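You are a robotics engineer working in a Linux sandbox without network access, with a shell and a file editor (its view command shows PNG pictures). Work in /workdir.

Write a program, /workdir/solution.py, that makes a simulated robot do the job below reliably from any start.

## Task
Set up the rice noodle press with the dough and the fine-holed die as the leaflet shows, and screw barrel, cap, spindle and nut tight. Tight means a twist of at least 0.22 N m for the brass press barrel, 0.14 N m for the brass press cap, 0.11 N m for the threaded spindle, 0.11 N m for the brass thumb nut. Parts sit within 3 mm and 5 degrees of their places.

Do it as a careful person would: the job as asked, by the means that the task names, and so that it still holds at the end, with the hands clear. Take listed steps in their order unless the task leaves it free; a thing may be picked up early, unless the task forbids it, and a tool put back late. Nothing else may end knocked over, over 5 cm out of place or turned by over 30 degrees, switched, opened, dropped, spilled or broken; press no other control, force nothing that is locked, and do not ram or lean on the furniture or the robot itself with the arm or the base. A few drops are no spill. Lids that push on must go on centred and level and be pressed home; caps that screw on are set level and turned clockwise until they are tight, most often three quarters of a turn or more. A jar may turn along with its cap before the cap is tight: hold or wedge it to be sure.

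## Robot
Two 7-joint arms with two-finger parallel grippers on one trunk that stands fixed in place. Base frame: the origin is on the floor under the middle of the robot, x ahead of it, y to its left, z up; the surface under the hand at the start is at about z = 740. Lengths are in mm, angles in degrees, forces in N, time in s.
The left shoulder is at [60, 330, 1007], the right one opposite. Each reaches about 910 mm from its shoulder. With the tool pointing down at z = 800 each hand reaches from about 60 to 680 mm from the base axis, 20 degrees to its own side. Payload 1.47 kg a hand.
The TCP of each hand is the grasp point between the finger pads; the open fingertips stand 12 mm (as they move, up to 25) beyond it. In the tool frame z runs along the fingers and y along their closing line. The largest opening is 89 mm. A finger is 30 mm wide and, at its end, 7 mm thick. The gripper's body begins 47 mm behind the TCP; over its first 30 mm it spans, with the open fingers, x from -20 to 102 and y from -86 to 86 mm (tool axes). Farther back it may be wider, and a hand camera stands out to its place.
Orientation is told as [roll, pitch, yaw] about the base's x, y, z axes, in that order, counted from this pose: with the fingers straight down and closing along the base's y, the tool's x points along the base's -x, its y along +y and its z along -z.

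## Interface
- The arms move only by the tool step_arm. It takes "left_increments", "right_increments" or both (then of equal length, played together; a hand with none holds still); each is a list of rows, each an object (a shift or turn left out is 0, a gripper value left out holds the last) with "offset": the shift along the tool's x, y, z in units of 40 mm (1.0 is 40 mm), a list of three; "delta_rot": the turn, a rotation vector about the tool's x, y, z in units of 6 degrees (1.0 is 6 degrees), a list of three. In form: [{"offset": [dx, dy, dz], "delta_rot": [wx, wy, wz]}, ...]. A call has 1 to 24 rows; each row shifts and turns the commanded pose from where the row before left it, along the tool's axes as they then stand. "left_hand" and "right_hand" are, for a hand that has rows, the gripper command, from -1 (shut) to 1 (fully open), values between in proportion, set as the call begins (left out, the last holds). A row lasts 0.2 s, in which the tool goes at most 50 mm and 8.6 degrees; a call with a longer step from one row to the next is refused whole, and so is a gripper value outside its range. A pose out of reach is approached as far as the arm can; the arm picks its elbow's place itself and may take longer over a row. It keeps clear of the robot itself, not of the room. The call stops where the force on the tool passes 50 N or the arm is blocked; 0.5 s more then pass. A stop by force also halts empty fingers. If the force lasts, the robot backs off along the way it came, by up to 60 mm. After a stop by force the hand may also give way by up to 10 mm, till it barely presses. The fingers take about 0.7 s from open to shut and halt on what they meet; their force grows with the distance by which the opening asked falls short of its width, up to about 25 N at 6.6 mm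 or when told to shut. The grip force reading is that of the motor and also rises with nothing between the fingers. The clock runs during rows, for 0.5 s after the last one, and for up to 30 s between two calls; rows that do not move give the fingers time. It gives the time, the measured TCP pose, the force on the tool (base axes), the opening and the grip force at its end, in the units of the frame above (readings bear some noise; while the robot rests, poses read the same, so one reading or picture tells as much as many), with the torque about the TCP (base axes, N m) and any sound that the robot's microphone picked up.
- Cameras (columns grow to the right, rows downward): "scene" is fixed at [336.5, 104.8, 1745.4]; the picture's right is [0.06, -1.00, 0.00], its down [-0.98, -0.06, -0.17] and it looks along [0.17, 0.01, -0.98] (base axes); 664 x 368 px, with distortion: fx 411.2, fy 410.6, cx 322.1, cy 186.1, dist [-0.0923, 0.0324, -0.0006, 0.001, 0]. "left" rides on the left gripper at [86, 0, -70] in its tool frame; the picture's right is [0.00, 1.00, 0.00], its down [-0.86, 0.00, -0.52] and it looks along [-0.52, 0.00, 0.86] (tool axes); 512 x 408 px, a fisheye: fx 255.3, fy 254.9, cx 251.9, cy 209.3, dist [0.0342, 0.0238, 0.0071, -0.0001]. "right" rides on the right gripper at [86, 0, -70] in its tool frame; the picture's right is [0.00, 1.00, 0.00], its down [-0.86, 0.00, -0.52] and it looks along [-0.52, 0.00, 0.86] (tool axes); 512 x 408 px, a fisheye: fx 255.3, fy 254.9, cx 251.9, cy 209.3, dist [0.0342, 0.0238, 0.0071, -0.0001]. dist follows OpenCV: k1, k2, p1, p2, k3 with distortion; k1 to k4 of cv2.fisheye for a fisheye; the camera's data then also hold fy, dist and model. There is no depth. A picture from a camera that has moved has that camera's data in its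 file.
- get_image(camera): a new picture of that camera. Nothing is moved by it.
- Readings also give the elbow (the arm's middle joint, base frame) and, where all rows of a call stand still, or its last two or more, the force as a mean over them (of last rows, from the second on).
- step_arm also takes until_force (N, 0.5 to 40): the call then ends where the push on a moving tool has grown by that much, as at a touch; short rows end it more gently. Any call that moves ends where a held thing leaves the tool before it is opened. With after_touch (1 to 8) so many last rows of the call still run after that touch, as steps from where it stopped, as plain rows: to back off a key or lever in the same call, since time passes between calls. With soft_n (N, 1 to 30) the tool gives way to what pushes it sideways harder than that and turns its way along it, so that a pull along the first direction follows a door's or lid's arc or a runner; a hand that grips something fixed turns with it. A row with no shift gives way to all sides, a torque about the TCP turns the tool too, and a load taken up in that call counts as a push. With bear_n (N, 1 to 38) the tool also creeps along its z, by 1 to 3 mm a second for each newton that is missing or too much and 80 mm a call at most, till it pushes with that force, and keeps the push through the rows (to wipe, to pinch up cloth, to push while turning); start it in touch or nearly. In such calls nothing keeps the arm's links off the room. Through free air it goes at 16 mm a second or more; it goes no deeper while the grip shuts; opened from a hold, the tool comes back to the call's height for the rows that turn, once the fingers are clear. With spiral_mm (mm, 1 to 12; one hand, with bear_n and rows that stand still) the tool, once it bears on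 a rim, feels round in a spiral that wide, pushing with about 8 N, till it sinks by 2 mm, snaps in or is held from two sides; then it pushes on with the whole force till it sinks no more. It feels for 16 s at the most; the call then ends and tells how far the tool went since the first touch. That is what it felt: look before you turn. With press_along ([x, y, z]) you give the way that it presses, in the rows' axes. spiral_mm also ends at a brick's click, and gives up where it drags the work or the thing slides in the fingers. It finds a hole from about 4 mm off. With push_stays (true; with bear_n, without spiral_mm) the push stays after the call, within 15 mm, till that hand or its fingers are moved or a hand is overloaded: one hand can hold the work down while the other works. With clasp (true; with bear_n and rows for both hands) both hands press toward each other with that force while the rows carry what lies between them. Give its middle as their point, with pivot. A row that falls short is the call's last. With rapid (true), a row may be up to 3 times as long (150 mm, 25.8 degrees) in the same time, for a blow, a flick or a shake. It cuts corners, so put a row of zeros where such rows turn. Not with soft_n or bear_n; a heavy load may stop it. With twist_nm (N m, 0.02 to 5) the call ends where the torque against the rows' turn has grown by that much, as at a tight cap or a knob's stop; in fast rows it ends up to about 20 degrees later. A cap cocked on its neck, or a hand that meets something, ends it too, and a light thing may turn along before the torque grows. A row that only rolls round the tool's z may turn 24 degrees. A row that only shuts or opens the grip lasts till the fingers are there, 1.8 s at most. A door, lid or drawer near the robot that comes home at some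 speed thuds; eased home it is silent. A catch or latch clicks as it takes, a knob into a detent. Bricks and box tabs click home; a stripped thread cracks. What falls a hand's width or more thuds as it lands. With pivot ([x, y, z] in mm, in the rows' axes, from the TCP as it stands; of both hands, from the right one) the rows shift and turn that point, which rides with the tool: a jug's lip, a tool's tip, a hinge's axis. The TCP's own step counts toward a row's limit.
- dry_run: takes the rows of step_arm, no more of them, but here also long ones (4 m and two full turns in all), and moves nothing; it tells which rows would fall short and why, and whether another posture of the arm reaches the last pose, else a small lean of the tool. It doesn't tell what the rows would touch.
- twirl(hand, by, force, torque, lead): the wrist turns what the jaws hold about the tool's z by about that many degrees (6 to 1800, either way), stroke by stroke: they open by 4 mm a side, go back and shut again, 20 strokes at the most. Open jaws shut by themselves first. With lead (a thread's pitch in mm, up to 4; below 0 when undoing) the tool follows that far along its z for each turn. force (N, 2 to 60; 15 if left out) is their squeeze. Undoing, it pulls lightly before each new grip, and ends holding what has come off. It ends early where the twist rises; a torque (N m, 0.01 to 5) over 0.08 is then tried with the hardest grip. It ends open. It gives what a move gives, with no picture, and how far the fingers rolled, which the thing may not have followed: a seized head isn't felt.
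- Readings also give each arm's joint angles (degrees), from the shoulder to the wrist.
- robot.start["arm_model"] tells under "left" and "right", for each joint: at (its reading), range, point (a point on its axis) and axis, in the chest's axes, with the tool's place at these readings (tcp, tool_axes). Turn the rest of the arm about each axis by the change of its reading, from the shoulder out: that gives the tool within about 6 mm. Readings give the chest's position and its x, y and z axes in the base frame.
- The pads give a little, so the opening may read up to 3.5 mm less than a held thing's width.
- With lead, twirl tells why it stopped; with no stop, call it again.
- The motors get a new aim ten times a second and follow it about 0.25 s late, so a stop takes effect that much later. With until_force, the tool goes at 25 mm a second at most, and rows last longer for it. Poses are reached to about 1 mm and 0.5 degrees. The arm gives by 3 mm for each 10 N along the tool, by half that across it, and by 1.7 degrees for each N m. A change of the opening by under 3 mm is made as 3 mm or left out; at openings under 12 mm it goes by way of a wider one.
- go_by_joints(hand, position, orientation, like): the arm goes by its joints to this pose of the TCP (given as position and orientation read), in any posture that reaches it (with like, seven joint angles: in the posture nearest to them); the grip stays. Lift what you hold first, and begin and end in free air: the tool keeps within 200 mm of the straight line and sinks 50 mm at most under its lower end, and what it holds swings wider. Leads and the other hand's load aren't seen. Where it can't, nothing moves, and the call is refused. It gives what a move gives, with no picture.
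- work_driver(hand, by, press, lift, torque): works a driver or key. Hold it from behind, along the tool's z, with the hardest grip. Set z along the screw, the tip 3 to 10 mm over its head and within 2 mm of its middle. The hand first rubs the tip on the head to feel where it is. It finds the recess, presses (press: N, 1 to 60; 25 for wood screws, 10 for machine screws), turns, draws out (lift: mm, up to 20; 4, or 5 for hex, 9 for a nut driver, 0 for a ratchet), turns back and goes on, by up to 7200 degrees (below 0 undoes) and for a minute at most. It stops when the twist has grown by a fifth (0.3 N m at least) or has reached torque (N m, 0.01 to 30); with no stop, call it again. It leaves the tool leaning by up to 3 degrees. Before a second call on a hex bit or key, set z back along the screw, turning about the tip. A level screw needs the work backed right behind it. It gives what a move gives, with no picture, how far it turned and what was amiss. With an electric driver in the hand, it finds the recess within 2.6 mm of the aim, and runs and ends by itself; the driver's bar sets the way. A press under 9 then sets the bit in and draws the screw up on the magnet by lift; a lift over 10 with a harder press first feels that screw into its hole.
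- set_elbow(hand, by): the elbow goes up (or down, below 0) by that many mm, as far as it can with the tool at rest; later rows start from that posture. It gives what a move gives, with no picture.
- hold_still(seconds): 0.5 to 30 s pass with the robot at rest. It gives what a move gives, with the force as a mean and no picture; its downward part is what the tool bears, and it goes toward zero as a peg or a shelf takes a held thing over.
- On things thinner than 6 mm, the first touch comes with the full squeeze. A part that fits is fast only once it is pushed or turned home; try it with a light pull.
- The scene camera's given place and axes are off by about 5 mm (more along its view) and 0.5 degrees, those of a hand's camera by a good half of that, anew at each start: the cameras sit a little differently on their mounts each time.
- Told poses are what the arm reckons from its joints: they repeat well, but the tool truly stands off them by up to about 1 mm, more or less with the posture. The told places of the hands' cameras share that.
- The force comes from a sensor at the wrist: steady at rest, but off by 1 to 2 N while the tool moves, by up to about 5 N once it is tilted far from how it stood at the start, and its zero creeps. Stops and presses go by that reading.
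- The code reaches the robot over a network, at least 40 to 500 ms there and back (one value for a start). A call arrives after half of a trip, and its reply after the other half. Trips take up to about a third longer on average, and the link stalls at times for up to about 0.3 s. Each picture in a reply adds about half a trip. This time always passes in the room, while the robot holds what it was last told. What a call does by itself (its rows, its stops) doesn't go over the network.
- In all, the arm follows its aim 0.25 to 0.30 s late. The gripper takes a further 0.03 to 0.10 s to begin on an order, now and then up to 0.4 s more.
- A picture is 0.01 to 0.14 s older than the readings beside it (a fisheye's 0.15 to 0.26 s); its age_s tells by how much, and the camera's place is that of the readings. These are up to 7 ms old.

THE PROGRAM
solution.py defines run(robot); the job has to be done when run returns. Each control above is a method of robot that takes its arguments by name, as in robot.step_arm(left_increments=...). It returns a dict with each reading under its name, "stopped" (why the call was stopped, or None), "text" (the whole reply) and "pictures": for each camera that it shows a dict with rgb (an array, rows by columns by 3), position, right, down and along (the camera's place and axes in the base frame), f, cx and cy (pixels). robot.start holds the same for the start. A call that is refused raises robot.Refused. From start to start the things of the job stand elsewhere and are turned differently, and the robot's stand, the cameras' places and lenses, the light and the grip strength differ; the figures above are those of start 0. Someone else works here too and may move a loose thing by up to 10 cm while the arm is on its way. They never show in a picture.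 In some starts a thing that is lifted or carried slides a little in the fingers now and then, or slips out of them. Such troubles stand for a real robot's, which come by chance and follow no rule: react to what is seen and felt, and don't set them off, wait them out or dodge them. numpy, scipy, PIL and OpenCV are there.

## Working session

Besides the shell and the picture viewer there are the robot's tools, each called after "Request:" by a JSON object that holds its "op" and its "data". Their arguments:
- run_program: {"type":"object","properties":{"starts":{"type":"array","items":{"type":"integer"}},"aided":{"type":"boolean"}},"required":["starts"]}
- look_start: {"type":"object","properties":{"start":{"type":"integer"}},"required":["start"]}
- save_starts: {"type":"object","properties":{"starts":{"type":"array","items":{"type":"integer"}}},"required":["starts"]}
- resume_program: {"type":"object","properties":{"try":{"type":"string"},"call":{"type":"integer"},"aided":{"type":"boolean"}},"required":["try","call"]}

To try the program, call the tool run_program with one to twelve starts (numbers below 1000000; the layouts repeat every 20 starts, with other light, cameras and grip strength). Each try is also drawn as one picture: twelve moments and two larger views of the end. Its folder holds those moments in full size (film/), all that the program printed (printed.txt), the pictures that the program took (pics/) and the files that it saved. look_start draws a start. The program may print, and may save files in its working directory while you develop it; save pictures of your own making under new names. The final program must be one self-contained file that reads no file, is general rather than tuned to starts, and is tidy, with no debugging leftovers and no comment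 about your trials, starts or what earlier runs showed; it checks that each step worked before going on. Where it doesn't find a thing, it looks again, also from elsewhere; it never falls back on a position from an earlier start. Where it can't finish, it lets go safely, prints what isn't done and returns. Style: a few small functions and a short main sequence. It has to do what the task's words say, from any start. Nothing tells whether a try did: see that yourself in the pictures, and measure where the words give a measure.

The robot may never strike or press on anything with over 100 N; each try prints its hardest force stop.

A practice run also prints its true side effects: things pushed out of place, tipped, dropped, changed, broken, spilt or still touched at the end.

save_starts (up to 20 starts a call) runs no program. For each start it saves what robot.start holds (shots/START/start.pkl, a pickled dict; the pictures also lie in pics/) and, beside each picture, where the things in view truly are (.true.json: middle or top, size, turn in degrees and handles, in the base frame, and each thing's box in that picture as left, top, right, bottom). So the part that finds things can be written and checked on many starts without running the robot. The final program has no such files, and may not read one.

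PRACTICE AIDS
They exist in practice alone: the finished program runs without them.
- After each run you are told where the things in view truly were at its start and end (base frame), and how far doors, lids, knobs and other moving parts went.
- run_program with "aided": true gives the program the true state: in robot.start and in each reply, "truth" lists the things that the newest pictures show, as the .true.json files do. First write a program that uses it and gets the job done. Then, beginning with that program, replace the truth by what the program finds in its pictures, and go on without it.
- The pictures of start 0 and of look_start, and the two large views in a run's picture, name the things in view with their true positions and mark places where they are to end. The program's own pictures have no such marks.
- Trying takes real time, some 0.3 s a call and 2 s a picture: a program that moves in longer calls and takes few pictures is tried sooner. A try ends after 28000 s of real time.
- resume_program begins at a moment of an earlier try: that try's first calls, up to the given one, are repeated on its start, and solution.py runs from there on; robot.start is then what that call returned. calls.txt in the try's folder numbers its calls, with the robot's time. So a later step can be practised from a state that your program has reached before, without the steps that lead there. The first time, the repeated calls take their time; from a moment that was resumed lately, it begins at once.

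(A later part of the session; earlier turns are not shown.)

View /workdir/tmp/a.png

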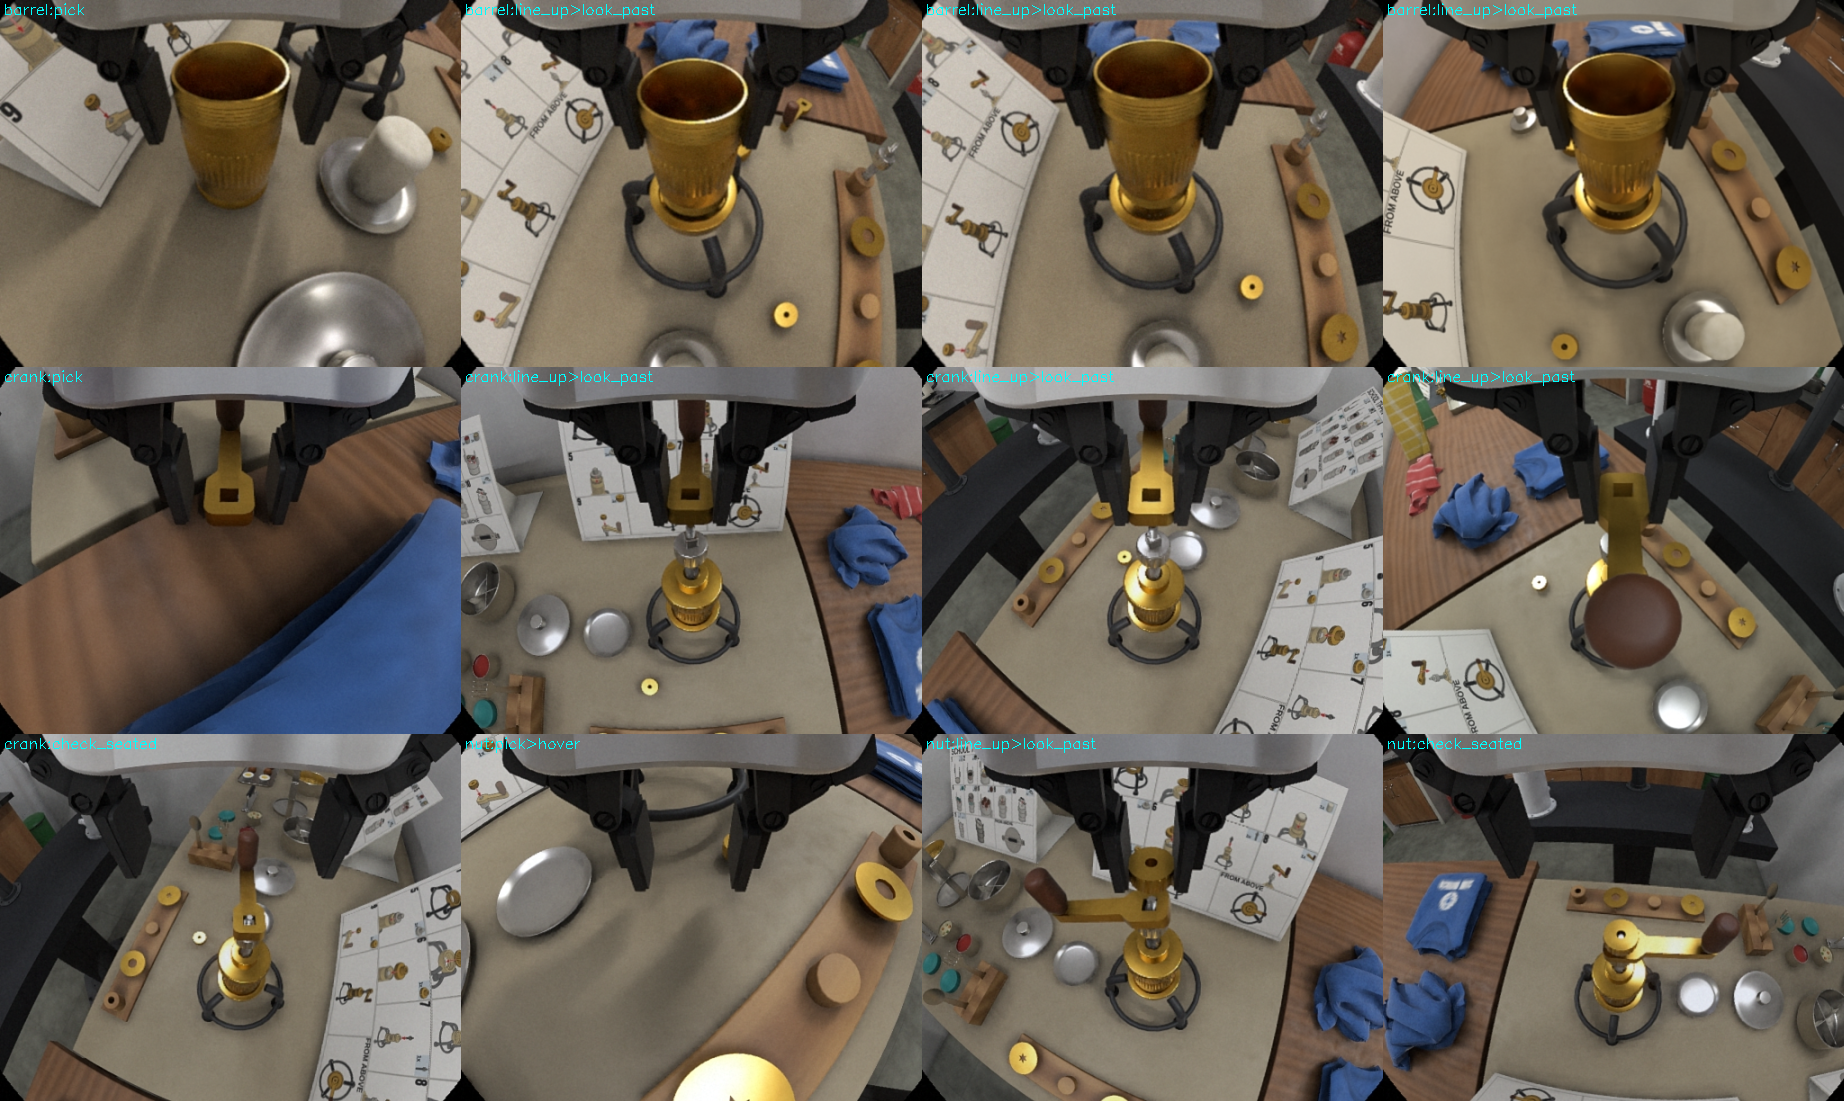

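```bash
cd /workdir; ls; ls runs | tail -30; wc dev/main.py; sed -n 1,400p dev/main.py
```

```text
dev
pics
runs
shots
solution.py
start0
tmp
002_start0
003_start0
004_start0
005_start0
006_start0
007_start0
008_start0
009_start1
009_start10
009_start18
009_start5
010_start10
011_start1
011_start12
011_start13
011_start15
011_start17
011_start2
011_start3
011_start5
011_start7
011_start8
012_start10
012_start16
012_start4
  887  5180 41175 dev/main.py
"""Sets up the rice noodle press: fine die, barrel, dough, piston, cap, spindle, crank and nut.

Lengths are in mm and angles in degrees, in the base frame with heights counted from the table.
"""
import itertools
from collections import namedtuple

import cv2
import numpy as np
from numpy.linalg import norm
from scipy.optimize import least_squares
from scipy.signal import fftconvolve
from scipy.spatial.transform import Rotation

UP = np.array([0.0, 0.0, 1.0])
FLAT = 1 - UP
TABLE = 740 * UP
LEVEL = np.eye(3)
DOWN = np.diag([-1.0, 1.0, -1.0])
STILL = np.zeros(6)
WIDEST, WRIST_RANGE, REACH = 89, 150, 644
CAMERA_AT = np.array([86, 0, -70])
CAMERA_AXES = np.array([[0, 1, 0], [-0.8556, 0, -0.5177], [-0.5177, 0, 0.8556]])
CELL = 1.5
GRID = np.mgrid[210:870:CELL, -400:400:CELL, 0:1][..., 0].transpose(1, 2, 0)
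CONVINCING = 0.26

Pose = namedtuple("Pose", "at axes score", defaults=(LEVEL, 0.0))

# A shape stands on its origin: drums (radius, bottom, top), round holes (radius, height),
# level polylines (corners, height) and a wire hoop (radius, height, wire radius).
Shape = namedtuple("Shape", "drums holes lines hoop", defaults=((), (), None))
STAND = Shape([(34.45, 79, 93.6)], [(27.45, 93.6)], hoop=(69.2, 29.9, 4.25))
HUB = (55, 7), (19, 7.3), (9, 13), (-9, 13), (-13, 9), (-13, -9), (-9, -13), (9, -13), (19, -7.3), (55, -7)
SQUARE_HOLE = (4.85, -4.85), (4.85, 4.85), (-4.85, 4.85), (-4.85, -4.85), (4.85, -4.85)

# Heights of a part's underside: rest (as laid out), entry (where it meets the press or is let go) and
# seat (fitted). It is gripped across width with the fingertips at pinch above its underside.
# A threaded part takes so many turns from entry to seat and is tight at twist (N m).
Part = namedtuple("Part", "shape brass width pinch rest entry seat turns twist", defaults=(0, 0))
PARTS = {
    "die": Part(Shape([(25.6, 0, 3)]), True, 51, -1.2, 22, 95.2, 80),
    "barrel": Part(Shape([(26.2, 2, 78), (25.4, 87, 90)], [(23.2, 90)]), True, 52, 50, 0, 89, 83, 3, 0.22),
    "dough": Part(Shape([(20.1, 3, 52)]), False, 41, 39, 4, 136, 83),
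    "piston": Part(Shape([(21.8, 0, 10), (9.7, 10, 29.7)]), False, 20, 17, 0, 157.5, 138),
    "cap": Part(Shape([(29.4, 0, 15.7), (14.5, 17, 34)], [(5.9, 32)]), True, 60, 3, 0, 167.4, 161, 3, 0.14),
    "spindle": Part(Shape([(5.6, 27, 62), (12, 62, 76), (2.8, 86, 97)]), False, 24, 54, 8, 186.3, 168, 3, 0.11),
    "crank": Part(Shape([], lines=[(HUB, 10), (SQUARE_HOLE, 10)]), True, 24, 1.5, 0, 253, 244.4),
    "nut": Part(Shape([(12.6, 2, 14.8)], [(3.1, 14.8)]), True, 25, 6, 0, 260.7, 254.4, 5, 0.11),
}


class Trouble(Exception):
    """A step did not go as it should."""


# ---------------------------------------------------------------- geometry

def turn(vector):
    return Rotation.from_rotvec(vector, degrees=True).as_matrix()


def turn_between(axes, other):
    return Rotation.from_matrix(axes.T @ other).as_rotvec(degrees=True)


def heading(vector):
    return np.degrees(np.arctan2(vector[1], vector[0]))


def wrapped(angle, period=360):
    return (angle + period / 2) % period - period / 2


def apart(places, other):
    return norm((places - other)[..., :2], axis=-1)


def shifted(pose, shift):
    return Pose(pose.at + shift, pose.axes)


def at_least(pose, height):
    return shifted(pose, max(height - pose.at[2], 0) * UP)


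def top_of(shape):
    return max(piece[-1] for piece in (*shape.drums, *shape.lines))


def fingertip(width):
    """How far the fingertips stand beyond the TCP at an opening."""
    return np.sqrt(55**2 - (width / 2 - 9) ** 2) - 30


# ---------------------------------------------------------------- seeing

def sample(image, pixels):
    """Reads an image at pixels given as column + i * row."""
    spots = np.stack([pixels.real, pixels.imag], -1).astype(np.float32).reshape(-1, pixels.shape[-1], 2)
    return cv2.remap(image, spots, None, cv2.INTER_LINEAR).reshape(pixels.shape + image.shape[2:])


def edge_field(rgb):
    """Edges of evened-out contrast, as complex numbers with twice the angle of their normal."""
    red, green, blue = cv2.split(cv2.GaussianBlur(rgb, (0, 0), 0.8))
    channels = (red + green + blue) / 3, 1.5 * (green - blue), 1.5 * (red - green)
    edges = sum((cv2.Scharr(c, -1, 1, 0) + 1j * cv2.Scharr(c, -1, 0, 1)) ** 2 for c in channels) / 1024
    strength = np.sqrt(abs(edges)) + 1e-6
    return edges / (2 * strength * (cv2.GaussianBlur(strength, (0, 0), 3) + 0.02))


class View:
    """A hand camera's picture with the place that it was taken from."""

    def __init__(self, picture, tool, width, mount):
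        self.picture, self.tool = picture, tool
        self.remount(mount)
        rgb = picture["rgb"].astype(np.float32)
        gripper_white = np.median(rgb[-20:-4, 150:350], (0, 1)) + 1
        self.rgb = rgb / gripper_white * gripper_white.mean() / (np.median(rgb[:260]) + 1)
        edges = edge_field(self.rgb)
        self.edges = np.dstack([edges.real, edges.imag]).astype(np.float32)
        self.seen = np.zeros(rgb.shape[:2], np.float32)
        cv2.circle(self.seen, (round(picture["cx"]), round(picture["cy"])), 277, 1, -1)
        self.seen[:4] = self.seen[-55:] = self.seen[:, :4] = self.seen[:, -4:] = 0
        self.blank_fingers(width)

    def remount(self, mount):
        """Places the camera, off its nominal mount by a shift and a turn in its own axes."""
        nominal = CAMERA_AXES @ self.tool.axes.T
        self.eye = self.tool.at + self.tool.axes @ CAMERA_AT + mount[:3] @ nominal
        self.axes = turn(mount[3:]) @ nominal

    def pixels(self, points):
        lens = self.picture
        x, y, z = np.moveaxis((points - self.eye) @ self.axes.T, -1, 0)
        off_axis = np.hypot(x, y) + 1e-9
        angle = np.arctan2(off_axis, z)
        scale = angle * np.polyval([*lens["dist"][::-1], 1], angle**2) / off_axis
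        return lens["cx"] + lens["f"] * scale * x + 1j * (lens["cy"] + lens["fy"] * scale * y)

    def blank(self, corners):
        """Leaves out what a convex thing hides."""
        spots = self.pixels(corners)
        hull = cv2.convexHull(np.int32([spots.real, spots.imag]).T)
        cv2.fillConvexPoly(self.seen, hull, 0)
        cv2.polylines(self.seen, [hull], True, 0, 6)

    def blank_fingers(self, width):
        end = fingertip(width)
        finger = (0, end), (8, end), (22, end - 45), (0, end - 45)
        links = (0, end - 45), (24, end - 45), (45, -50), (0, -50)
        for side, section in itertools.product((-1, 1), (finger, links)):
            corners = np.array([(x, side * (width / 2 + y), z) for x in (-15, 15) for y, z in section])
            self.blank(self.tool.at + corners @ self.tool.axes.T)

    def shows(self, points):
        return sample(self.seen, self.pixels(points)) > 0.9

    def edge_match(self, points, tangents):
        spots = self.pixels(points)
        along = self.pixels(points + tangents) - spots
        along = (along / abs(along)) ** 2
        edges = sample(self.edges, spots)
        return -edges[..., 0] * along.real - edges[..., 1] * along.imag


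def arc(radius, height, middle=0.0, half=np.pi):
    """Points on a level arc, each with its tangent."""
    count = int(4 + half * min(radius, 26) / 1.5)
    angle = middle + half * ((2 * np.arange(count) + 1) / count - 1)
    outward = np.c_[np.cos(angle), np.sin(angle), 0 * angle]
    return np.c_[radius * outward + height * UP, np.cross(UP, outward)]


def line(start, end):
    """Points on a line, each with its tangent."""
    way = np.subtract(end, start)
    points = np.linspace(start, end, int(norm(way) / 3) + 5)[1:-1]
    return np.c_[points, 0 * points + way / norm(way)]


def hidden(points, eye, drums):
    """Which points lie behind one of the drums."""
    covered = np.zeros(len(points), bool)
    ray = eye - points
    nearest = -(points * ray)[:, :2].sum(1) / (ray[:, :2] ** 2).sum(1)
    for radius, bottom, top in drums:
        low, high = (np.maximum(z - points[:, 2], 0) / ray[:, 2] for z in (bottom, top))
        passing = points + np.clip(nearest, low, high)[:, None] * ray
        covered |= (top > points[:, 2] + 2.5) & (apart(passing, 0) < radius - 0.2)
    return covered


def outline(shape, eye):
    """Points and tangents of the edges of a shape that show from an eye, in the shape's frame."""
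    facing, distance = np.arctan2(eye[1], eye[0]), apart(eye, 0)
    edges = [arc(radius, height) for radius, height in shape.holes]
    for radius, bottom, top in shape.drums:
        edges.append(arc(radius, top))
        if distance > radius and top > bottom + 3:
            half = np.arccos(radius / distance)
            edges.append(arc(radius, bottom, facing, half))
            for angle in (facing - half, facing + half):
                x, y = radius * np.cos(angle), radius * np.sin(angle)
                edges.append(line([x, y, bottom], [x, y, top]))
    for corners, height in shape.lines:
        edges += [line([*start, height], [*end, height]) for start, end in itertools.pairwise(corners)]
    if shape.hoop:
        radius, height, wire = shape.hoop
        middle, tangent = np.hsplit(arc(radius, height), 2)
        across = np.cross(tangent, eye - middle)
        across *= wire / norm(across, axis=1)[:, None]
        edges += [np.c_[middle + across, tangent], np.c_[middle - across, tangent]]
    edges = np.vstack(edges)
    return edges[~hidden(edges[:, :3], eye, shape.drums)]


def fit(views, shape, pose, x=0, y=0, z=0, tilt=0, yaw=0):
    """The pose whose outline lies best on the views' edges, sought so far along and about a pose's axes."""
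    for scale in (1, 0.4, 0.15, 0.05):
        steps = (np.linspace(-span, span, 9) * scale if span else [0] for span in (x, y, z, 0, tilt, yaw))
        moves = np.array(list(itertools.product(*steps)))
        places, axes = pose.at + moves[:, :3] @ pose.axes.T, pose.axes @ turn(moves[:, 3:])
        total, count = -1e-6 * abs(moves).sum(1), 0
        for view in views:
            edges = outline(shape, (view.eye - pose.at) @ pose.axes)
            edges = edges[view.shows(pose.at + edges[:, :3] @ pose.axes.T)]
            if len(edges):
                points, tangents = (half @ axes.transpose(0, 2, 1) for half in np.hsplit(edges, 2))
                total += view.edge_match(places[:, None] + points, tangents).sum(1)
                count += len(edges)
        best = np.argmax(total)
        pose = Pose(places[best], axes[best], total[best] / (count + 10))
    return pose


def plane_edges(views, height):
    """The edges that the views show on a level plane over the table."""
    total, count = 0, 0.2
    for view in views:
        spots = view.pixels(GRID + height * UP)
        seen = sample(view.seen, spots)
        total, count = total + seen * edge_field(sample(view.rgb, spots)), count + seen
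    return total / count


def search(views, shape, height, near=None):
    """The likeliest poses of an upright shape at a height, anywhere or near a place."""
    edges = outline(shape, 1e5 * UP)
    levels = edges[:, 2].round()
    planes = {level: plane_edges(views, height + level) for level in set(levels)}
    yaws = np.arange(0, 360, 6 if shape.lines else 360)
    votes = np.zeros((len(yaws), *GRID.shape[:2]), np.float32)
    for (index, yaw), level in itertools.product(enumerate(yaws), planes):
        points, tangents = (half @ turn(yaw * UP).T for half in np.hsplit(edges[levels == level], 2))
        kernel = np.zeros((101, 101), np.complex64)
        np.add.at(kernel, tuple(np.int32(50.5 - points.T[:2] / CELL)), (tangents[:, 0] + 1j * tangents[:, 1]) ** 2)
        votes[index] += fftconvolve(planes[level], kernel, "same").real
    best, best_yaw = votes.max(0) * (near is None or apart(GRID, near) < 140), yaws[votes.argmax(0)]
    peaks = zip(*np.nonzero((best == cv2.dilate(best, np.ones((21, 21)))) & (best > 1)))
    guesses = [Pose(GRID[peak] + height * UP, turn(best_yaw[peak] * UP), best[peak]) for peak in peaks]
    return ranked(fit(views, shape, guess, 2, 2, yaw=4 if shape.lines else 0) for guess in ranked(guesses)[:8])


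def ranked(poses):
    return sorted((pose for pose in poses if pose.score > CONVINCING), key=lambda pose: -pose.score)


def colours(views, points):
    """The colours in which the views show points, and one plain white so that there always are some."""
    return np.vstack([[1, 1, 1], *(sample(view.rgb, view.pixels(points))[view.shows(points)] for view in views)])


def colour_fits(views, part, pose):
    """Whether the views show brass, or else no colour at all, where a part would stand."""
    inside = outline(part.shape, 1e5 * UP)[:, :3] * [0.8, 0.8, 1]
    red, green, blue = colours(views, pose.at + inside @ pose.axes.T).T + 0.05
    if part.brass:
        return np.percentile(1 - blue / green, 75) > 0.25 and np.median(red / green) > 0.9
    return abs(np.median(1 - blue / green)) < 0.12 and abs(np.median(1 - green / red)) < 0.15


def fine_holes(views, pose):
    """The most small dark holes that a view shows toward the rim of a die."""
    x, y = np.mgrid[-24:24:0.5, -24:24:0.5]
    counts = []
    for view in views:
        face = pose.at + np.dstack([x, y, 0 * x + 3])
        shade = sample(view.rgb[..., 1], view.pixels(face))
        dips = cv2.GaussianBlur(shade, (0, 0), 1) / cv2.GaussianBlur(shade + 0.01, (0, 0), 4)
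        holes = (dips == cv2.erode(dips, np.ones((9, 9)))) & (dips < 0.95)
        counts.append(np.sum(holes & view.shows(face) & (abs(np.hypot(x, y) - 17) < 4.5)))
    return max(counts)


def solve_mount(views, stand):
    """The camera's mounting error from views of the bare stand, and how badly it explains them."""
    rings = (STAND._replace(hoop=None), 90), (Shape([], hoop=STAND.hoop), 30)

    def misfit(unknown, sightings):
        errors = [unknown[:6] / [30, 30, 60, 3, 3, 3]]
        for view, height, seen in sightings:
            view.remount(unknown[:6])
            error = view.axes @ (np.r_[unknown[6:], height] - view.eye) - seen
            errors.append((error - 0.7 * seen * (seen @ error) / (seen @ seen)) * 200 / norm(seen))
        return np.concatenate(errors)

    guess = np.r_[STILL, stand[:2]]
    for span in (8, 3, 1.5):
        sightings = []
        for view, (shape, height) in itertools.product(views, rings):
            view.remount(guess[:6])
            found = fit([view], shape, Pose(np.r_[guess[6:], 0]), span, span, span)
            sightings.append((view, height, view.axes @ (found.at + height * UP - view.eye)))
        guess = least_squares(misfit, guess, loss="soft_l1", f_scale=0.3, args=[sightings]).x
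    return guess[:6], np.percentile(abs(misfit(guess, sightings)), 80)


def bare_table(view, middle):
    """The mask of the pixels that show plain table, which is what most of those around a place do."""
    shades = np.log(cv2.GaussianBlur(view.rgb, (0, 0), 1.5) + 0.05)
    hues = np.diff(shades)
    cells = GRID[::8, ::8]
    usual = np.median(sample(hues, view.pixels(cells))[(apart(cells, middle) < 220) & view.shows(cells)], 0)
    plain = (norm(hues - usual, axis=2) < 0.06) & (np.hypot(*np.gradient(shades[..., 1])) < 0.03)
    return cv2.morphologyEx(view.seen * plain, cv2.MORPH_OPEN, np.ones((5, 5)))


def map_clutter(views, middle):
    """Posts (x, y, top, radius) that fill the space through which no view shows bare table."""
    cells = GRID[::8, ::8].reshape(-1, 3)
    levels = cells + np.arange(0, 160, 10)[:, None, None] * UP
    free = np.any([sample(bare_table(view, middle), view.pixels(levels)) > 0.9 for view in views], 0)
    tops = 10 * np.cumprod(~free, 0).sum(0)
    low, high = np.percentile(cells[free[0]], [0.5, 99.5], axis=0)
    beside_table = np.any((cells < low) | (cells > high), 1)
    tops[beside_table] = 50
    return np.c_[cells[:, :2], tops, 0 * tops + 6][tops > 0]


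# ---------------------------------------------------------------- moving

class Arm:
    """One arm with its latest readings. Its wrist angle counts anticlockwise from above."""

    def __init__(self, robot, hand):
        self.robot, self.hand, self.side = robot, hand, 1 if hand == "left" else -1
        self.shoulder = np.add(robot.start["chest position"], robot.start["arm_model"][hand]["point"][0]) - TABLE
        self.mount = STILL
        self.read(robot.start)

    def read(self, reply):
        own = {name.removeprefix(f"{self.hand}_"): value for name, value in reply.items()}
        self.at = own["position"] - TABLE
        self.axes = Rotation.from_euler("xyz", own["orientation"], degrees=True).as_matrix() @ DOWN
        self.wrist = self.side * own["joint angles"][6]
        self.width, self.twist, self.stopped = own["grip_width"], own["ft_torque"][2], own["stopped"]

    def step(self, rows, opening=None, **options):
        """Plays rows of a shift and a turn in the tool's axes; tells why they were stopped, if so."""
        if opening is not None:
            options[f"{self.hand}_hand"] = 2 * min(opening / WIDEST, 1) - 1
        rows = [{"offset": (row[:3] / 40).tolist(), "delta_rot": (row[3:] / 6).tolist()} for row in rows]
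        for first in range(0, len(rows), 24):
            self.read(self.robot.step_arm(**{f"{self.hand}_increments": rows[first:first + 24]}, **options))
            if self.stopped:
                break
        return self.stopped

    def grip(self, opening):
        self.step([STILL], opening)

    def look(self):
        self.step([STILL])
        picture = self.robot.get_image(camera=self.hand)["pictures"][self.hand]
        return View(picture, Pose(self.at, self.axes), self.width, self.mount)

    def wrist_at(self, pose):
        now, then = (heading(tool.axes[:, 1]) - heading(tool.at - self.shoulder) for tool in (self, pose))
        return wrapped(self.wrist + then - now)

    def pointing_down(self, at, wrist):
        return Pose(at, turn((wrist - self.wrist_at(Pose(at, DOWN))) * UP) @ DOWN)

    def stretch(self, pose):
        """How far the wrist joint would be from the shoulder."""
        x, y, z = (pose.at - self.shoulder) @ pose.axes
        return np.hypot(np.hypot(x, y) - 76.3, z - 246.6)

    def within_reach(self, pose):
        inward = (self.shoulder - pose.at) * FLAT / apart(self.shoulder, pose.at)
        for _ in range(4):
            pose = shifted(pose, max(self.stretch(pose) - REACH, 0) * inward)
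        return pose

    def between(self, start, goal, pace):
        """Poses up to a goal, turning the way that keeps the wrist in its range."""
        first, last = (self.wrist_at(pose) + heading(pose.at - self.shoulder) for pose in (start, goal))
```

```bash
cd /workdir; sed -n 400,900p dev/main.py
```

```text
        first, last = (self.wrist_at(pose) + heading(pose.at - self.shoulder) for pose in (start, goal))
        way, swing = goal.at - start.at, (last - first) * UP
        lean = turn_between(turn(swing) @ start.axes, goal.axes)
        shares = np.linspace(0, 1, 2 + int(max(norm(way) / pace, (norm(swing) + norm(lean)) / 8.5)))[1:]
        return [Pose(start.at + share * way, turn(share * swing) @ start.axes @ turn(share * lean)) for share in shares]

    def move(self, *goals, pace=38, **options):
        """Goes through poses at so many mm a row, as near as the reach allows."""
        legs = itertools.pairwise([self, *goals])
        poses = [self] + [self.within_reach(pose) for start, goal in legs for pose in self.between(start, goal, pace)]
        rows = [np.r_[(b.at - a.at) @ a.axes, turn_between(a.axes, b.axes)] for a, b in itertools.pairwise(poses)]
        return self.step(rows, **options)

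    def settle(self, goal, within=0.35):
        """Goes to a pose nearby and corrects until it is met closely."""
        if self.move(goal):
            raise Trouble(self.stopped)
        for _ in range(5):
            if apart(goal.at, self.at) < within and abs(goal.at[2] - self.at[2]) < 0.7:
                return
            miss = np.r_[(goal.at - self.at) @ self.axes, turn_between(self.axes, goal.axes)]
            self.step([0.65 * miss, STILL])
        if norm(goal.at - self.at) > 2.5:
            raise Trouble("the hand does not get to its place")

    def lower(self, depth, pace=2.5, force=4):
        """Goes down until something is touched; tells whether it was."""
        return self.move(shifted(self, -depth * UP), pace=pace, until_force=force)

    def roll(self, angle, pace=24, **options):
        """Turns clockwise about the tool's axis at so many degrees a row; tells how far it got."""
        before, count = heading(self.axes[:, 1]), 1 + int(abs(angle) / pace)
        self.step([np.r_[0, 0, 0, 0, 0, angle / count]] * count, **options)
        return wrapped(before - heading(self.axes[:, 1]) - angle / 2) + angle / 2

    def balls(self, pose, opening):
        """Balls (x, y, z, radius) that cover the hand and the forearm."""
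        half, end = opening / 2, fingertip(opening)
        finger = (9, half + 4, end - 4, 6), (-9, half + 4, end - 4, 6), (0, half + 10, end - 30, 15)
        body = (0, half + 25, -40, 17), (0, 66, -69, 22), (0, 25, -69, 22), (0, 30, -115, 45)
        hand = np.array([(x, side * y, z, radius) for x, y, z, radius in finger + body for side in (-1, 1)]
                        + [(86, 0, -75, 22), (50, 0, -85, 15), (0, 0, -180, 45), (0, 0, -247, 45)])
        wrist = pose.at - 247 * pose.axes[:, 2]
        inward = (self.shoulder - wrist) * FLAT / apart(self.shoulder, wrist)
        bulge = 25 * self.side * np.cross(inward, UP)
        forearm = [(*wrist + (76 + along) * inward + bulge + along / 3 * UP, 72) for along in (0, 70, 140, 210)]
        return np.vstack([np.c_[pose.at + hand[:, :3] @ pose.axes.T, hand[:, 3]], forearm])


def gaps(balls, posts):
    """Each ball's distance from the nearest post."""
    beside = np.maximum(apart(balls[:, None], posts) - posts[:, 3], 0)
    above = np.maximum(balls[:, None, 2] - posts[:, 2], 0)
    return np.hypot(beside, above).min(1, initial=1000) - balls[:, 3]


class Bench:
    """The two arms and what is known of the things before them."""

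    def __init__(self, robot):
        self.arms = [Arm(robot, "left"), Arm(robot, "right")]
        self.press, self.leg_yaw, self.fitted = None, 0, []
        self.loose, self.clutter = {}, None

    def posts(self, without, fitted):
        """The press and the loose parts as posts (x, y, top, radius)."""
        posts = [(*self.press[:2], 35, 75)] + [(*spot + 6 * UP, 11) for spot in self.press + legs(self.leg_yaw)]
        posts += [(*self.press[:2], top, radius + 2) for radius, _, top in press_shape(fitted).drums]
        if "crank" in fitted:
            posts += [(*self.press + turn(yaw * UP) @ [55, 0, skyline(fitted)], 38) for yaw in (-66, -22, 22, 66)]
        for name, (at, axes, _) in self.loose.items():
            if name != without and name not in fitted:
                posts += [(*at + top * UP, radius + 2) for radius, _, top in PARTS[name].shape.drums]
                if name == "crank":
                    posts += [(*at + axes @ [along, 0, 10], 12) for along in (0, 20, 40, 60)]
                    posts += [(*at + axes @ [72, 0, 50], 11)]
        return np.array(posts)

    def travel(self, arm, goal, opening=None, overhang=25):
        """Sends the other arm aside, then crosses above everything and comes down at the goal."""
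        for other in self.arms:
            if other is not arm and abs(other.at[1]) < 400:
                self.park(other)
        self.cross(arm, goal, opening, overhang)

    def park(self, arm):
        place = np.array([400, 450 * arm.side, 350])
        self.cross(arm, arm.pointing_down(place, np.clip(arm.wrist, -120, 120)), None, 25)

    def cross(self, arm, goal, opening, overhang):
        height = skyline(self.fitted) + overhang + 20
        over = arm.within_reach(at_least(goal, height))
        if arm.at[2] < height - 10 and arm.move(at_least(arm, height)) or arm.move(over, opening=opening):
            raise Trouble(arm.stopped)
        if norm(arm.at - over.at) > 8 or norm(turn_between(arm.axes, over.axes)) > 8:
            orientation = Rotation.from_matrix(over.axes @ DOWN).as_euler("xyz", degrees=True).tolist()
            arm.read(arm.robot.go_by_joints(hand=arm.hand, position=(over.at + TABLE).tolist(), orientation=orientation))
        if goal.at[2] < height and arm.move(Pose(goal.at * FLAT + arm.at * UP, goal.axes), goal):
            raise Trouble(arm.stopped)


def press_shape(fitted):
    """The outside of the press with the parts fitted so far."""
    outer = [PARTS[name] for name in fitted if PARTS[name].turns]
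    drums = [(radius, part.seat + low, part.seat + high) for part in outer for radius, low, high in part.shape.drums]
    holes = [(radius, part.seat + height) for part in outer for radius, height in part.shape.holes]
    return STAND._replace(drums=STAND.drums + drums, holes=STAND.holes + holes)


def legs(yaw):
    """Points along the three legs of the stand, from its middle."""
    leg = np.array([(46, 0, 80), (58, 0, 76), (64, 0, 55), (74, 0, 8)])
    return np.vstack([leg @ turn((yaw + third) * UP).T for third in (0, 120, 240)])


def skyline(fitted):
    """The height of the tallest thing on the table."""
    return 300 if "crank" in fitted else max(top_of(press_shape(fitted)), 140)


# ---------------------------------------------------------------- finding things

def look_round(bench, arm, wrist=-WRIST_RANGE):
    """Views of the table from high on an arm's own side."""
    views = []
    for x in (600, 430):
        place = np.array([x, 150 * arm.side, max(250, skyline(bench.fitted) + 45)])
        bench.travel(arm, arm.pointing_down(place, wrist * arm.side), WIDEST)
        views.append(arm.look())
    return views


def fresh_views(bench):
    """Yields one set of views of the whole table after another, each from other sides."""
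    for wrist in (-WRIST_RANGE, 110, 0):
        yield [view for arm in bench.arms for view in look_round(bench, arm, wrist)]


def spot_press(bench, views):
    """Notes where the views show the press; tells whether they do."""
    shape = press_shape(bench.fitted)
    found = [] if bench.press is None else [fit(views, shape, Pose(bench.press), 5, 5)]
    if not found or found[0].score < 1.5 * CONVINCING:
        found = ranked(found + search(views, shape, 0, bench.press))
    if found:
        bench.press = found[0].at
        bench.leg_yaw = min(range(0, 120, 4), key=lambda yaw: colours(views, bench.press + legs(yaw)).mean())
    return bool(found)


def spot_part(bench, views, name, near=None):
    """Notes where the views show a loose part; tells whether they do."""
    part, others = PARTS[name], bench.posts(name, bench.fitted)
    expected = part.rest if near is None else near[2]
    found = [pose for height in {part.rest, 0} for pose in search(views, part.shape, height, near)
             if apart(others[:, :3], pose.at).min() > 25 and colour_fits(views, part, pose)
             and (name != "die" or fine_holes(views, pose) > 12)]
    if found:
        bench.loose[name] = max(found, key=lambda pose: pose.score + 0.08 * (abs(pose.at[2] - expected) < 1))
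    return bool(found)


def find_press(bench, views):
    if not any(spot_press(bench, some) for some in itertools.chain([views], fresh_views(bench))):
        raise Trouble("the press is nowhere to be seen")


def find_part(bench, name):
    if not any(spot_part(bench, views, name) for views in fresh_views(bench)):
        raise Trouble(f"the {name} is nowhere to be seen")


def calibrate(bench, arm):
    """Learns how a hand's camera sits by looking at the stand from several sides; gives the views."""
    bench.travel(arm, arm.pointing_down(bench.press + 190 * UP, 120 * arm.side), WIDEST)
    views = [arm.look()]
    for wrist, height in ((120, 125), (0, 125), (0, 190), (-120, 190), (-120, 125)):
        arm.move(arm.pointing_down(bench.press + height * UP, wrist * arm.side))
        views.append(arm.look())
    mount, misfit = solve_mount(views, bench.press)
    stand = fit(views, STAND, Pose(bench.press), 8, 8)
    if misfit > 0.5 or min(fit([view], STAND, stand).score for view in views) < CONVINCING:
        find_press(bench, [arm.look()])
        raise Trouble("the views of the stand disagree")
    arm.mount, bench.press = mount, stand.at
    return views


def survey(bench):
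    """Finds the stand, the parts and the clutter around them."""
    find_press(bench, [arm.look() for arm in bench.arms])
    close, wide = [], []
    for arm in bench.arms:
        close += persist(calibrate, bench, arm)
        wide += look_round(bench, arm)
    bench.clutter = map_clutter(close + wide, bench.press)
    for name in PARTS:
        spot_part(bench, wide, name) or spot_part(bench, close, name)


# ---------------------------------------------------------------- fetching parts

Grasp = namedtuple("Grasp", "cost room arm tool lean")
Hold = namedtuple("Hold", "arm name offset axes origin lean")


def opening_for(name):
    return min(PARTS[name].width + 18, WIDEST)


def pinching(part, place, yaw, lean):
    """The tool's pose that pinches a part at a place, with the fingertips clear of the table."""
    axes = turn(yaw * UP) @ place.axes @ turn([0, lean, 0]) @ DOWN
    pinch = max(part.pinch, 1 + 15 * abs(axes[2, 0]) - place.at[2])
    return Pose(place.at + pinch * UP - fingertip(part.width) * axes[:, 2], axes)


def over_press(bench, name):
    """Where the TCP is while it holds a part just clear of the press."""
    part, earlier = PARTS[name], list(PARTS)[:list(PARTS).index(name)]
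    return bench.press + (top_of(press_shape(earlier)) + 8 + part.pinch + fingertip(part.width)) * UP


def grasps(bench, name, place, fitted, arms, leans):
    """Yields the ways in which the arms can get at a part, with the room that each leaves."""
    part, posts = PARTS[name], bench.posts(name, fitted)
    distance = apart(bench.clutter[:, :3], place.at)
    clutter = bench.clutter[(distance > part.width / 2 + 25) & (distance < 170)]
    for arm, yaw, lean in itertools.product(arms, range(0, 360, 180 if part.shape.lines else 15), leans):
        tool = pinching(part, place, yaw, lean)
        if abs(arm.wrist_at(tool)) > WRIST_RANGE or arm.stretch(shifted(tool, 40 * UP)) > REACH:
            continue
        way_in = [arm.within_reach(at_least(tool, height)) for height in np.linspace(0, skyline(fitted) + 45, 7)]
        balls = [arm.balls(pose, opening_for(name)) for pose in way_in]
        room = np.min([gaps(some, posts) for some in balls], 0)
        crowding = np.sum(np.maximum(30 - room, 0) ** 2) + np.sum(np.clip(12 - gaps(balls[0], clutter), 0, 25) ** 2)
        effort = 10 * abs(lean) + 0.2 * arm.stretch(tool) + 0.05 * abs(arm.wrist_at(tool) - arm.wrist)
        yield Grasp(crowding + effort, room.min(), arm, tool, lean)


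def straight_grasp(bench, name, place, fitted):
    """The best roomy grasp from straight above by an arm that also reaches the press, if there is one."""
    arms = [arm for arm in bench.arms if arm.stretch(Pose(over_press(bench, name), DOWN)) < REACH]
    return cheapest(grasp for grasp in grasps(bench, name, place, fitted, arms, [0]) if grasp.room > 4)


def cheapest(choices):
    return min(choices, key=lambda grasp: grasp.cost, default=None)


def hover(bench, name):
    """Brings an open hand just above a loose part, following it if it has been moved."""
    part, views = PARTS[name], []
    for _ in range(6):
        if name not in bench.loose:
            find_part(bench, name)
        place = bench.loose[name]
        grasp = straight_grasp(bench, name, place, bench.fitted)
        grasp = grasp or cheapest(grasps(bench, name, place, bench.fitted, bench.arms, range(-24, 25, 12)))
        if not grasp:
            raise Trouble(f"the {name} is out of reach")
        bench.travel(grasp.arm, shifted(grasp.tool, (top_of(part.shape) - part.pinch + 15) * UP), opening_for(name))
        views = views[-1:] + [grasp.arm.look()]
        if not spot_part(bench, views, name, place.at):
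            views = []
            del bench.loose[name]
            continue
        seen = bench.loose[name]
        swing = turn_between(place.axes, seen.axes)
        if norm(seen.at - place.at) < 6 and norm(swing) < 10:
            return grasp._replace(tool=Pose(grasp.tool.at + seen.at - place.at, turn(swing) @ grasp.tool.axes))
    raise Trouble(f"the {name} is not where it seemed to be")


def pick(bench, name):
    """Grips a loose part and tells how it sits in the hand."""
    part = PARTS[name]
    _, _, arm, tool, lean = hover(bench, name)
    arm.settle(at_least(tool, arm.at[2]), 0.8)
    if arm.move(tool, pace=5, until_force=6) and arm.at[2] > tool.at[2] + 2:
        raise Trouble(f"the fingers met something beside the {name}")
    place = fit([arm.look()], part.shape, bench.loose[name], 3, 3)
    if place.score < 0.8 * CONVINCING:
        raise Trouble(f"the {name} is not between the fingers")
    arm.settle(shifted(tool, place.at - bench.loose[name].at), 0.5)
    arm.grip(part.width - 6 if name == "dough" else 0)
    if not part.width - 7 < arm.width < part.width + 3:
        arm.grip(opening_for(name))
        raise Trouble(f"the fingers did not close on the {name}")
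    offset = (place.at - arm.at) @ arm.axes * [1, 0, 1]
    return Hold(arm, name, offset, tool.axes.T @ place.axes, Pose(arm.at, tool.axes), lean)


def carry(bench, hold, goal):
    bench.travel(hold.arm, goal, overhang=hold.offset[2] + 5)
    if hold.arm.width < PARTS[hold.name].width - 7:
        raise Trouble(f"the {hold.name} slipped out")


def put_down(bench, hold, tool):
    """Sets a held part down gently where the tool's pose puts it."""
    arm = hold.arm
    carry(bench, hold, shifted(tool, 40 * UP))
    arm.settle(shifted(tool, 35 * UP))
    arm.lower(38, pace=3)
    arm.grip(opening_for(hold.name))
    bench.loose[hold.name] = Pose(tool.at + tool.axes @ hold.offset, tool.axes @ hold.axes)


def move_to_free_spot(bench, hold, fitted):
    """Puts a held part on bare table where it can be gripped straight once these parts are fitted."""
    name, cells = hold.name, GRID[::16, ::16].reshape(-1, 3)
    room = gaps(np.c_[cells, cells[:, 2]], np.vstack([bench.clutter, bench.posts(name, bench.fitted)]))
    for cell in cells[np.argsort(0.1 * apart(cells, hold.origin.at) - np.minimum(room, 70))][:80]:
        place = Pose(cell, bench.loose[name].axes)
        grasp = cheapest(grasps(bench, name, place, bench.fitted, [hold.arm], [hold.lean]))
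        if grasp and grasp.room > 10 and straight_grasp(bench, name, shifted(place, 20 * UP), fitted):
            return put_down(bench, hold, grasp.tool)
    put_down(bench, hold, hold.origin)
    raise Trouble(f"there is no free spot for the {name}")


def make_handy(bench, name, fitted):
    """Moves a part that could not be gripped straight once these parts are fitted."""
    if name in bench.loose and not PARTS[name].rest and not straight_grasp(bench, name, bench.loose[name], fitted):
        move_to_free_spot(bench, pick(bench, name), fitted)


# ---------------------------------------------------------------- fitting parts

def look_past(hold):
    """A view of what lies beyond the held part."""
    arm, shape = hold.arm, PARTS[hold.name].shape
    view = arm.look()
    rims = [arc(radius, height) for radius, _, top in shape.drums for height in (0, top)]
    rims += [line([*corner, 0], [*corner, height]) for corners, height in shape.lines for corner in corners]
    view.blank(arm.at + (hold.offset + np.vstack(rims)[:, :3] @ hold.axes.T) @ arm.axes.T)
    return view


def line_up(bench, hold, wrist):
    """Holds a part just above the press, on its axis."""
    arm = hold.arm

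    def goal():
        tool = arm.pointing_down(over_press(bench, hold.name), wrist)
        return shifted(tool, -tool.axes @ hold.offset * FLAT)

    for _ in range(4):
        carry(bench, hold, shifted(goal(), 10 * UP))
        expected = bench.press
        if not spot_press(bench, [look_past(hold)]):
            raise Trouble("the press is not under the hand")
        if apart(bench.press, expected) < 4:
            return arm.settle(shifted(goal(), -4 * UP))
    raise Trouble("the press is not where it seemed to be")


def set_in(hold):
    """Lowers a part to its entry, feeling for the opening if it lands on the rim."""
    arm, part = hold.arm, PARTS[hold.name]
    level = part.entry + hold.offset[2]
    hangs = hold.name in ("dough", "piston")
    for feel in (False, False, True, True):
        if feel and hold.name != "dough":
            arm.step([STILL] * 3, bear_n=4, spiral_mm=3)
        touched = arm.lower(arm.at[2] - level + (0 if hangs else 3))
        if not (touched or hangs):
            raise Trouble(f"the {hold.name} met nothing")
        if arm.at[2] < level + (8 if hold.name == "spindle" else 2):
            return
    raise Trouble(f"the {hold.name} does not go in")


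def twist_up(arm, twist, slack, step=3):
    """Turns on in small steps until a twist is felt; gives the highest that was."""
    felt = [0]
    while felt[-1] < twist and len(felt) < 15 and arm.wrist > -WRIST_RANGE - 15:
        arm.roll(step)
        felt.append(arm.twist - slack)
    return max(felt)


def screw(bench, hold):
    """Screws a part home stroke by stroke: briskly at first, slowly toward the seat."""
    arm, part = hold.arm, PARTS[hold.name]
    whole, turned, slack = 360 * part.turns, 0, arm.twist
    for _ in range(2 * part.turns + 5):
        stroke, brisk = arm.wrist + WRIST_RANGE, whole - 70 - turned
        if brisk > 10:
            turned += arm.roll(min(stroke, brisk), bear_n=4, twist_nm=1.3 * part.twist)
        else:
            turned += arm.roll(stroke, 6, twist_nm=0.6 * part.twist)
        if arm.stopped and twist_up(arm, 1.6 * part.twist, slack) > 1.3 * part.twist:
            return
        arm.grip(part.width + 8)
        arm.roll(arm.wrist - WRIST_RANGE)
        height = np.interp(turned, [0, whole], [part.entry, part.seat]) + part.pinch + fingertip(part.width)
        arm.settle(arm.pointing_down(bench.press + height * UP, arm.wrist), 0.5)
        slack = arm.twist
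        arm.grip(0)
        if abs(arm.width - part.width) > 4:
            raise Trouble(f"the {hold.name} is no longer between the fingers")
    raise Trouble(f"the {hold.name} does not get tight")


def slip_on_square(hold):
    """Turns the crank on the spindle with a slight wiggle until it drops over the square."""
    arm, slack = hold.arm, hold.arm.twist
    seated = PARTS["crank"].seat + hold.offset[2]
    for wiggle in (0.7, 1.1, 0.9, 1.6):
        start = Pose(arm.at, arm.axes)
        circling = np.diff(wiggle * np.exp(2j * np.pi * np.arange(72) / 4.5), prepend=0)
        if arm.step([np.r_[way.real, way.imag, 0, 0, 0, 1.5] for way in circling], bear_n=4, twist_nm=0.08):
            engaged = twist_up(arm, 1.5 * PARTS["spindle"].twist, slack, 1.5) > PARTS["spindle"].twist
            arm.roll(-8)
            arm.lower(arm.at[2] - seated + 2)
            if engaged and arm.at[2] < seated + 2:
                return
        arm.move(shifted(arm, 2 * UP), shifted(start, 3 * UP))
        arm.settle(shifted(start, 2 * UP))
        arm.lower(12)
    raise Trouble("the crank does not go over the square")


def starting_wrist(bench, hold):
    """Wound back for a thread; for the crank, so that its knob ends on the side away from the robot."""
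    arm = hold.arm
    if hold.name == "crank":
        return max(range(-40, WRIST_RANGE + 1, 10),
                   key=lambda wrist: (arm.pointing_down(bench.press, wrist - 50).axes @ hold.axes)[0, 0])
    return WRIST_RANGE - 5 if PARTS[hold.name].turns else np.clip(arm.wrist, -130, 130)


def check_seated(bench, arm, name):
    bench.travel(arm, arm.pointing_down(bench.press + (skyline([*bench.fitted, name]) + 45) * UP, arm.wrist))
    arm.grip(WIDEST)
    arm.look()


def install(bench, name):
    """Fetches a part, fits it to the press and checks that it sits there."""
    part, hold = PARTS[name], pick(bench, name)
    arm = hold.arm
    if hold.lean or arm.stretch(Pose(over_press(bench, name), DOWN)) > REACH:
        move_to_free_spot(bench, hold, bench.fitted)
        raise Trouble(f"the {name} needs another grip")
    try:
        line_up(bench, hold, starting_wrist(bench, hold))
        set_in(hold)
        if name == "crank":
            slip_on_square(hold)
    except Trouble:
        if arm.width > part.width - 7:
            put_down(bench, hold, hold.origin)
            find_press(bench, look_round(bench, arm))
        raise
    try:
        if part.turns:
            screw(bench, hold)
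    finally:
        arm.grip(part.width + 7)
    check_seated(bench, arm, name)
    bench.fitted.append(name)


def persist(step, *arguments):
    """Does a step, beginning it anew a few times if it runs into trouble."""
    for tries_left in reversed(range(5)):
        try:
            return step(*arguments)
        except Trouble:
            if not tries_left:
                raise


def run(robot):
    bench, order = Bench(robot), list(PARTS)
    try:
        survey(bench)
        for index, name in enumerate(order):
            persist(make_handy, bench, name, order[:index])
        for name in order:
            persist(install, bench, name)
    except (Trouble, robot.Refused) as trouble:
        print(f"Not fitted: {', '.join(order[len(bench.fitted):])} ({trouble}).")
    for arm in bench.arms:
        bench.park(arm)
```

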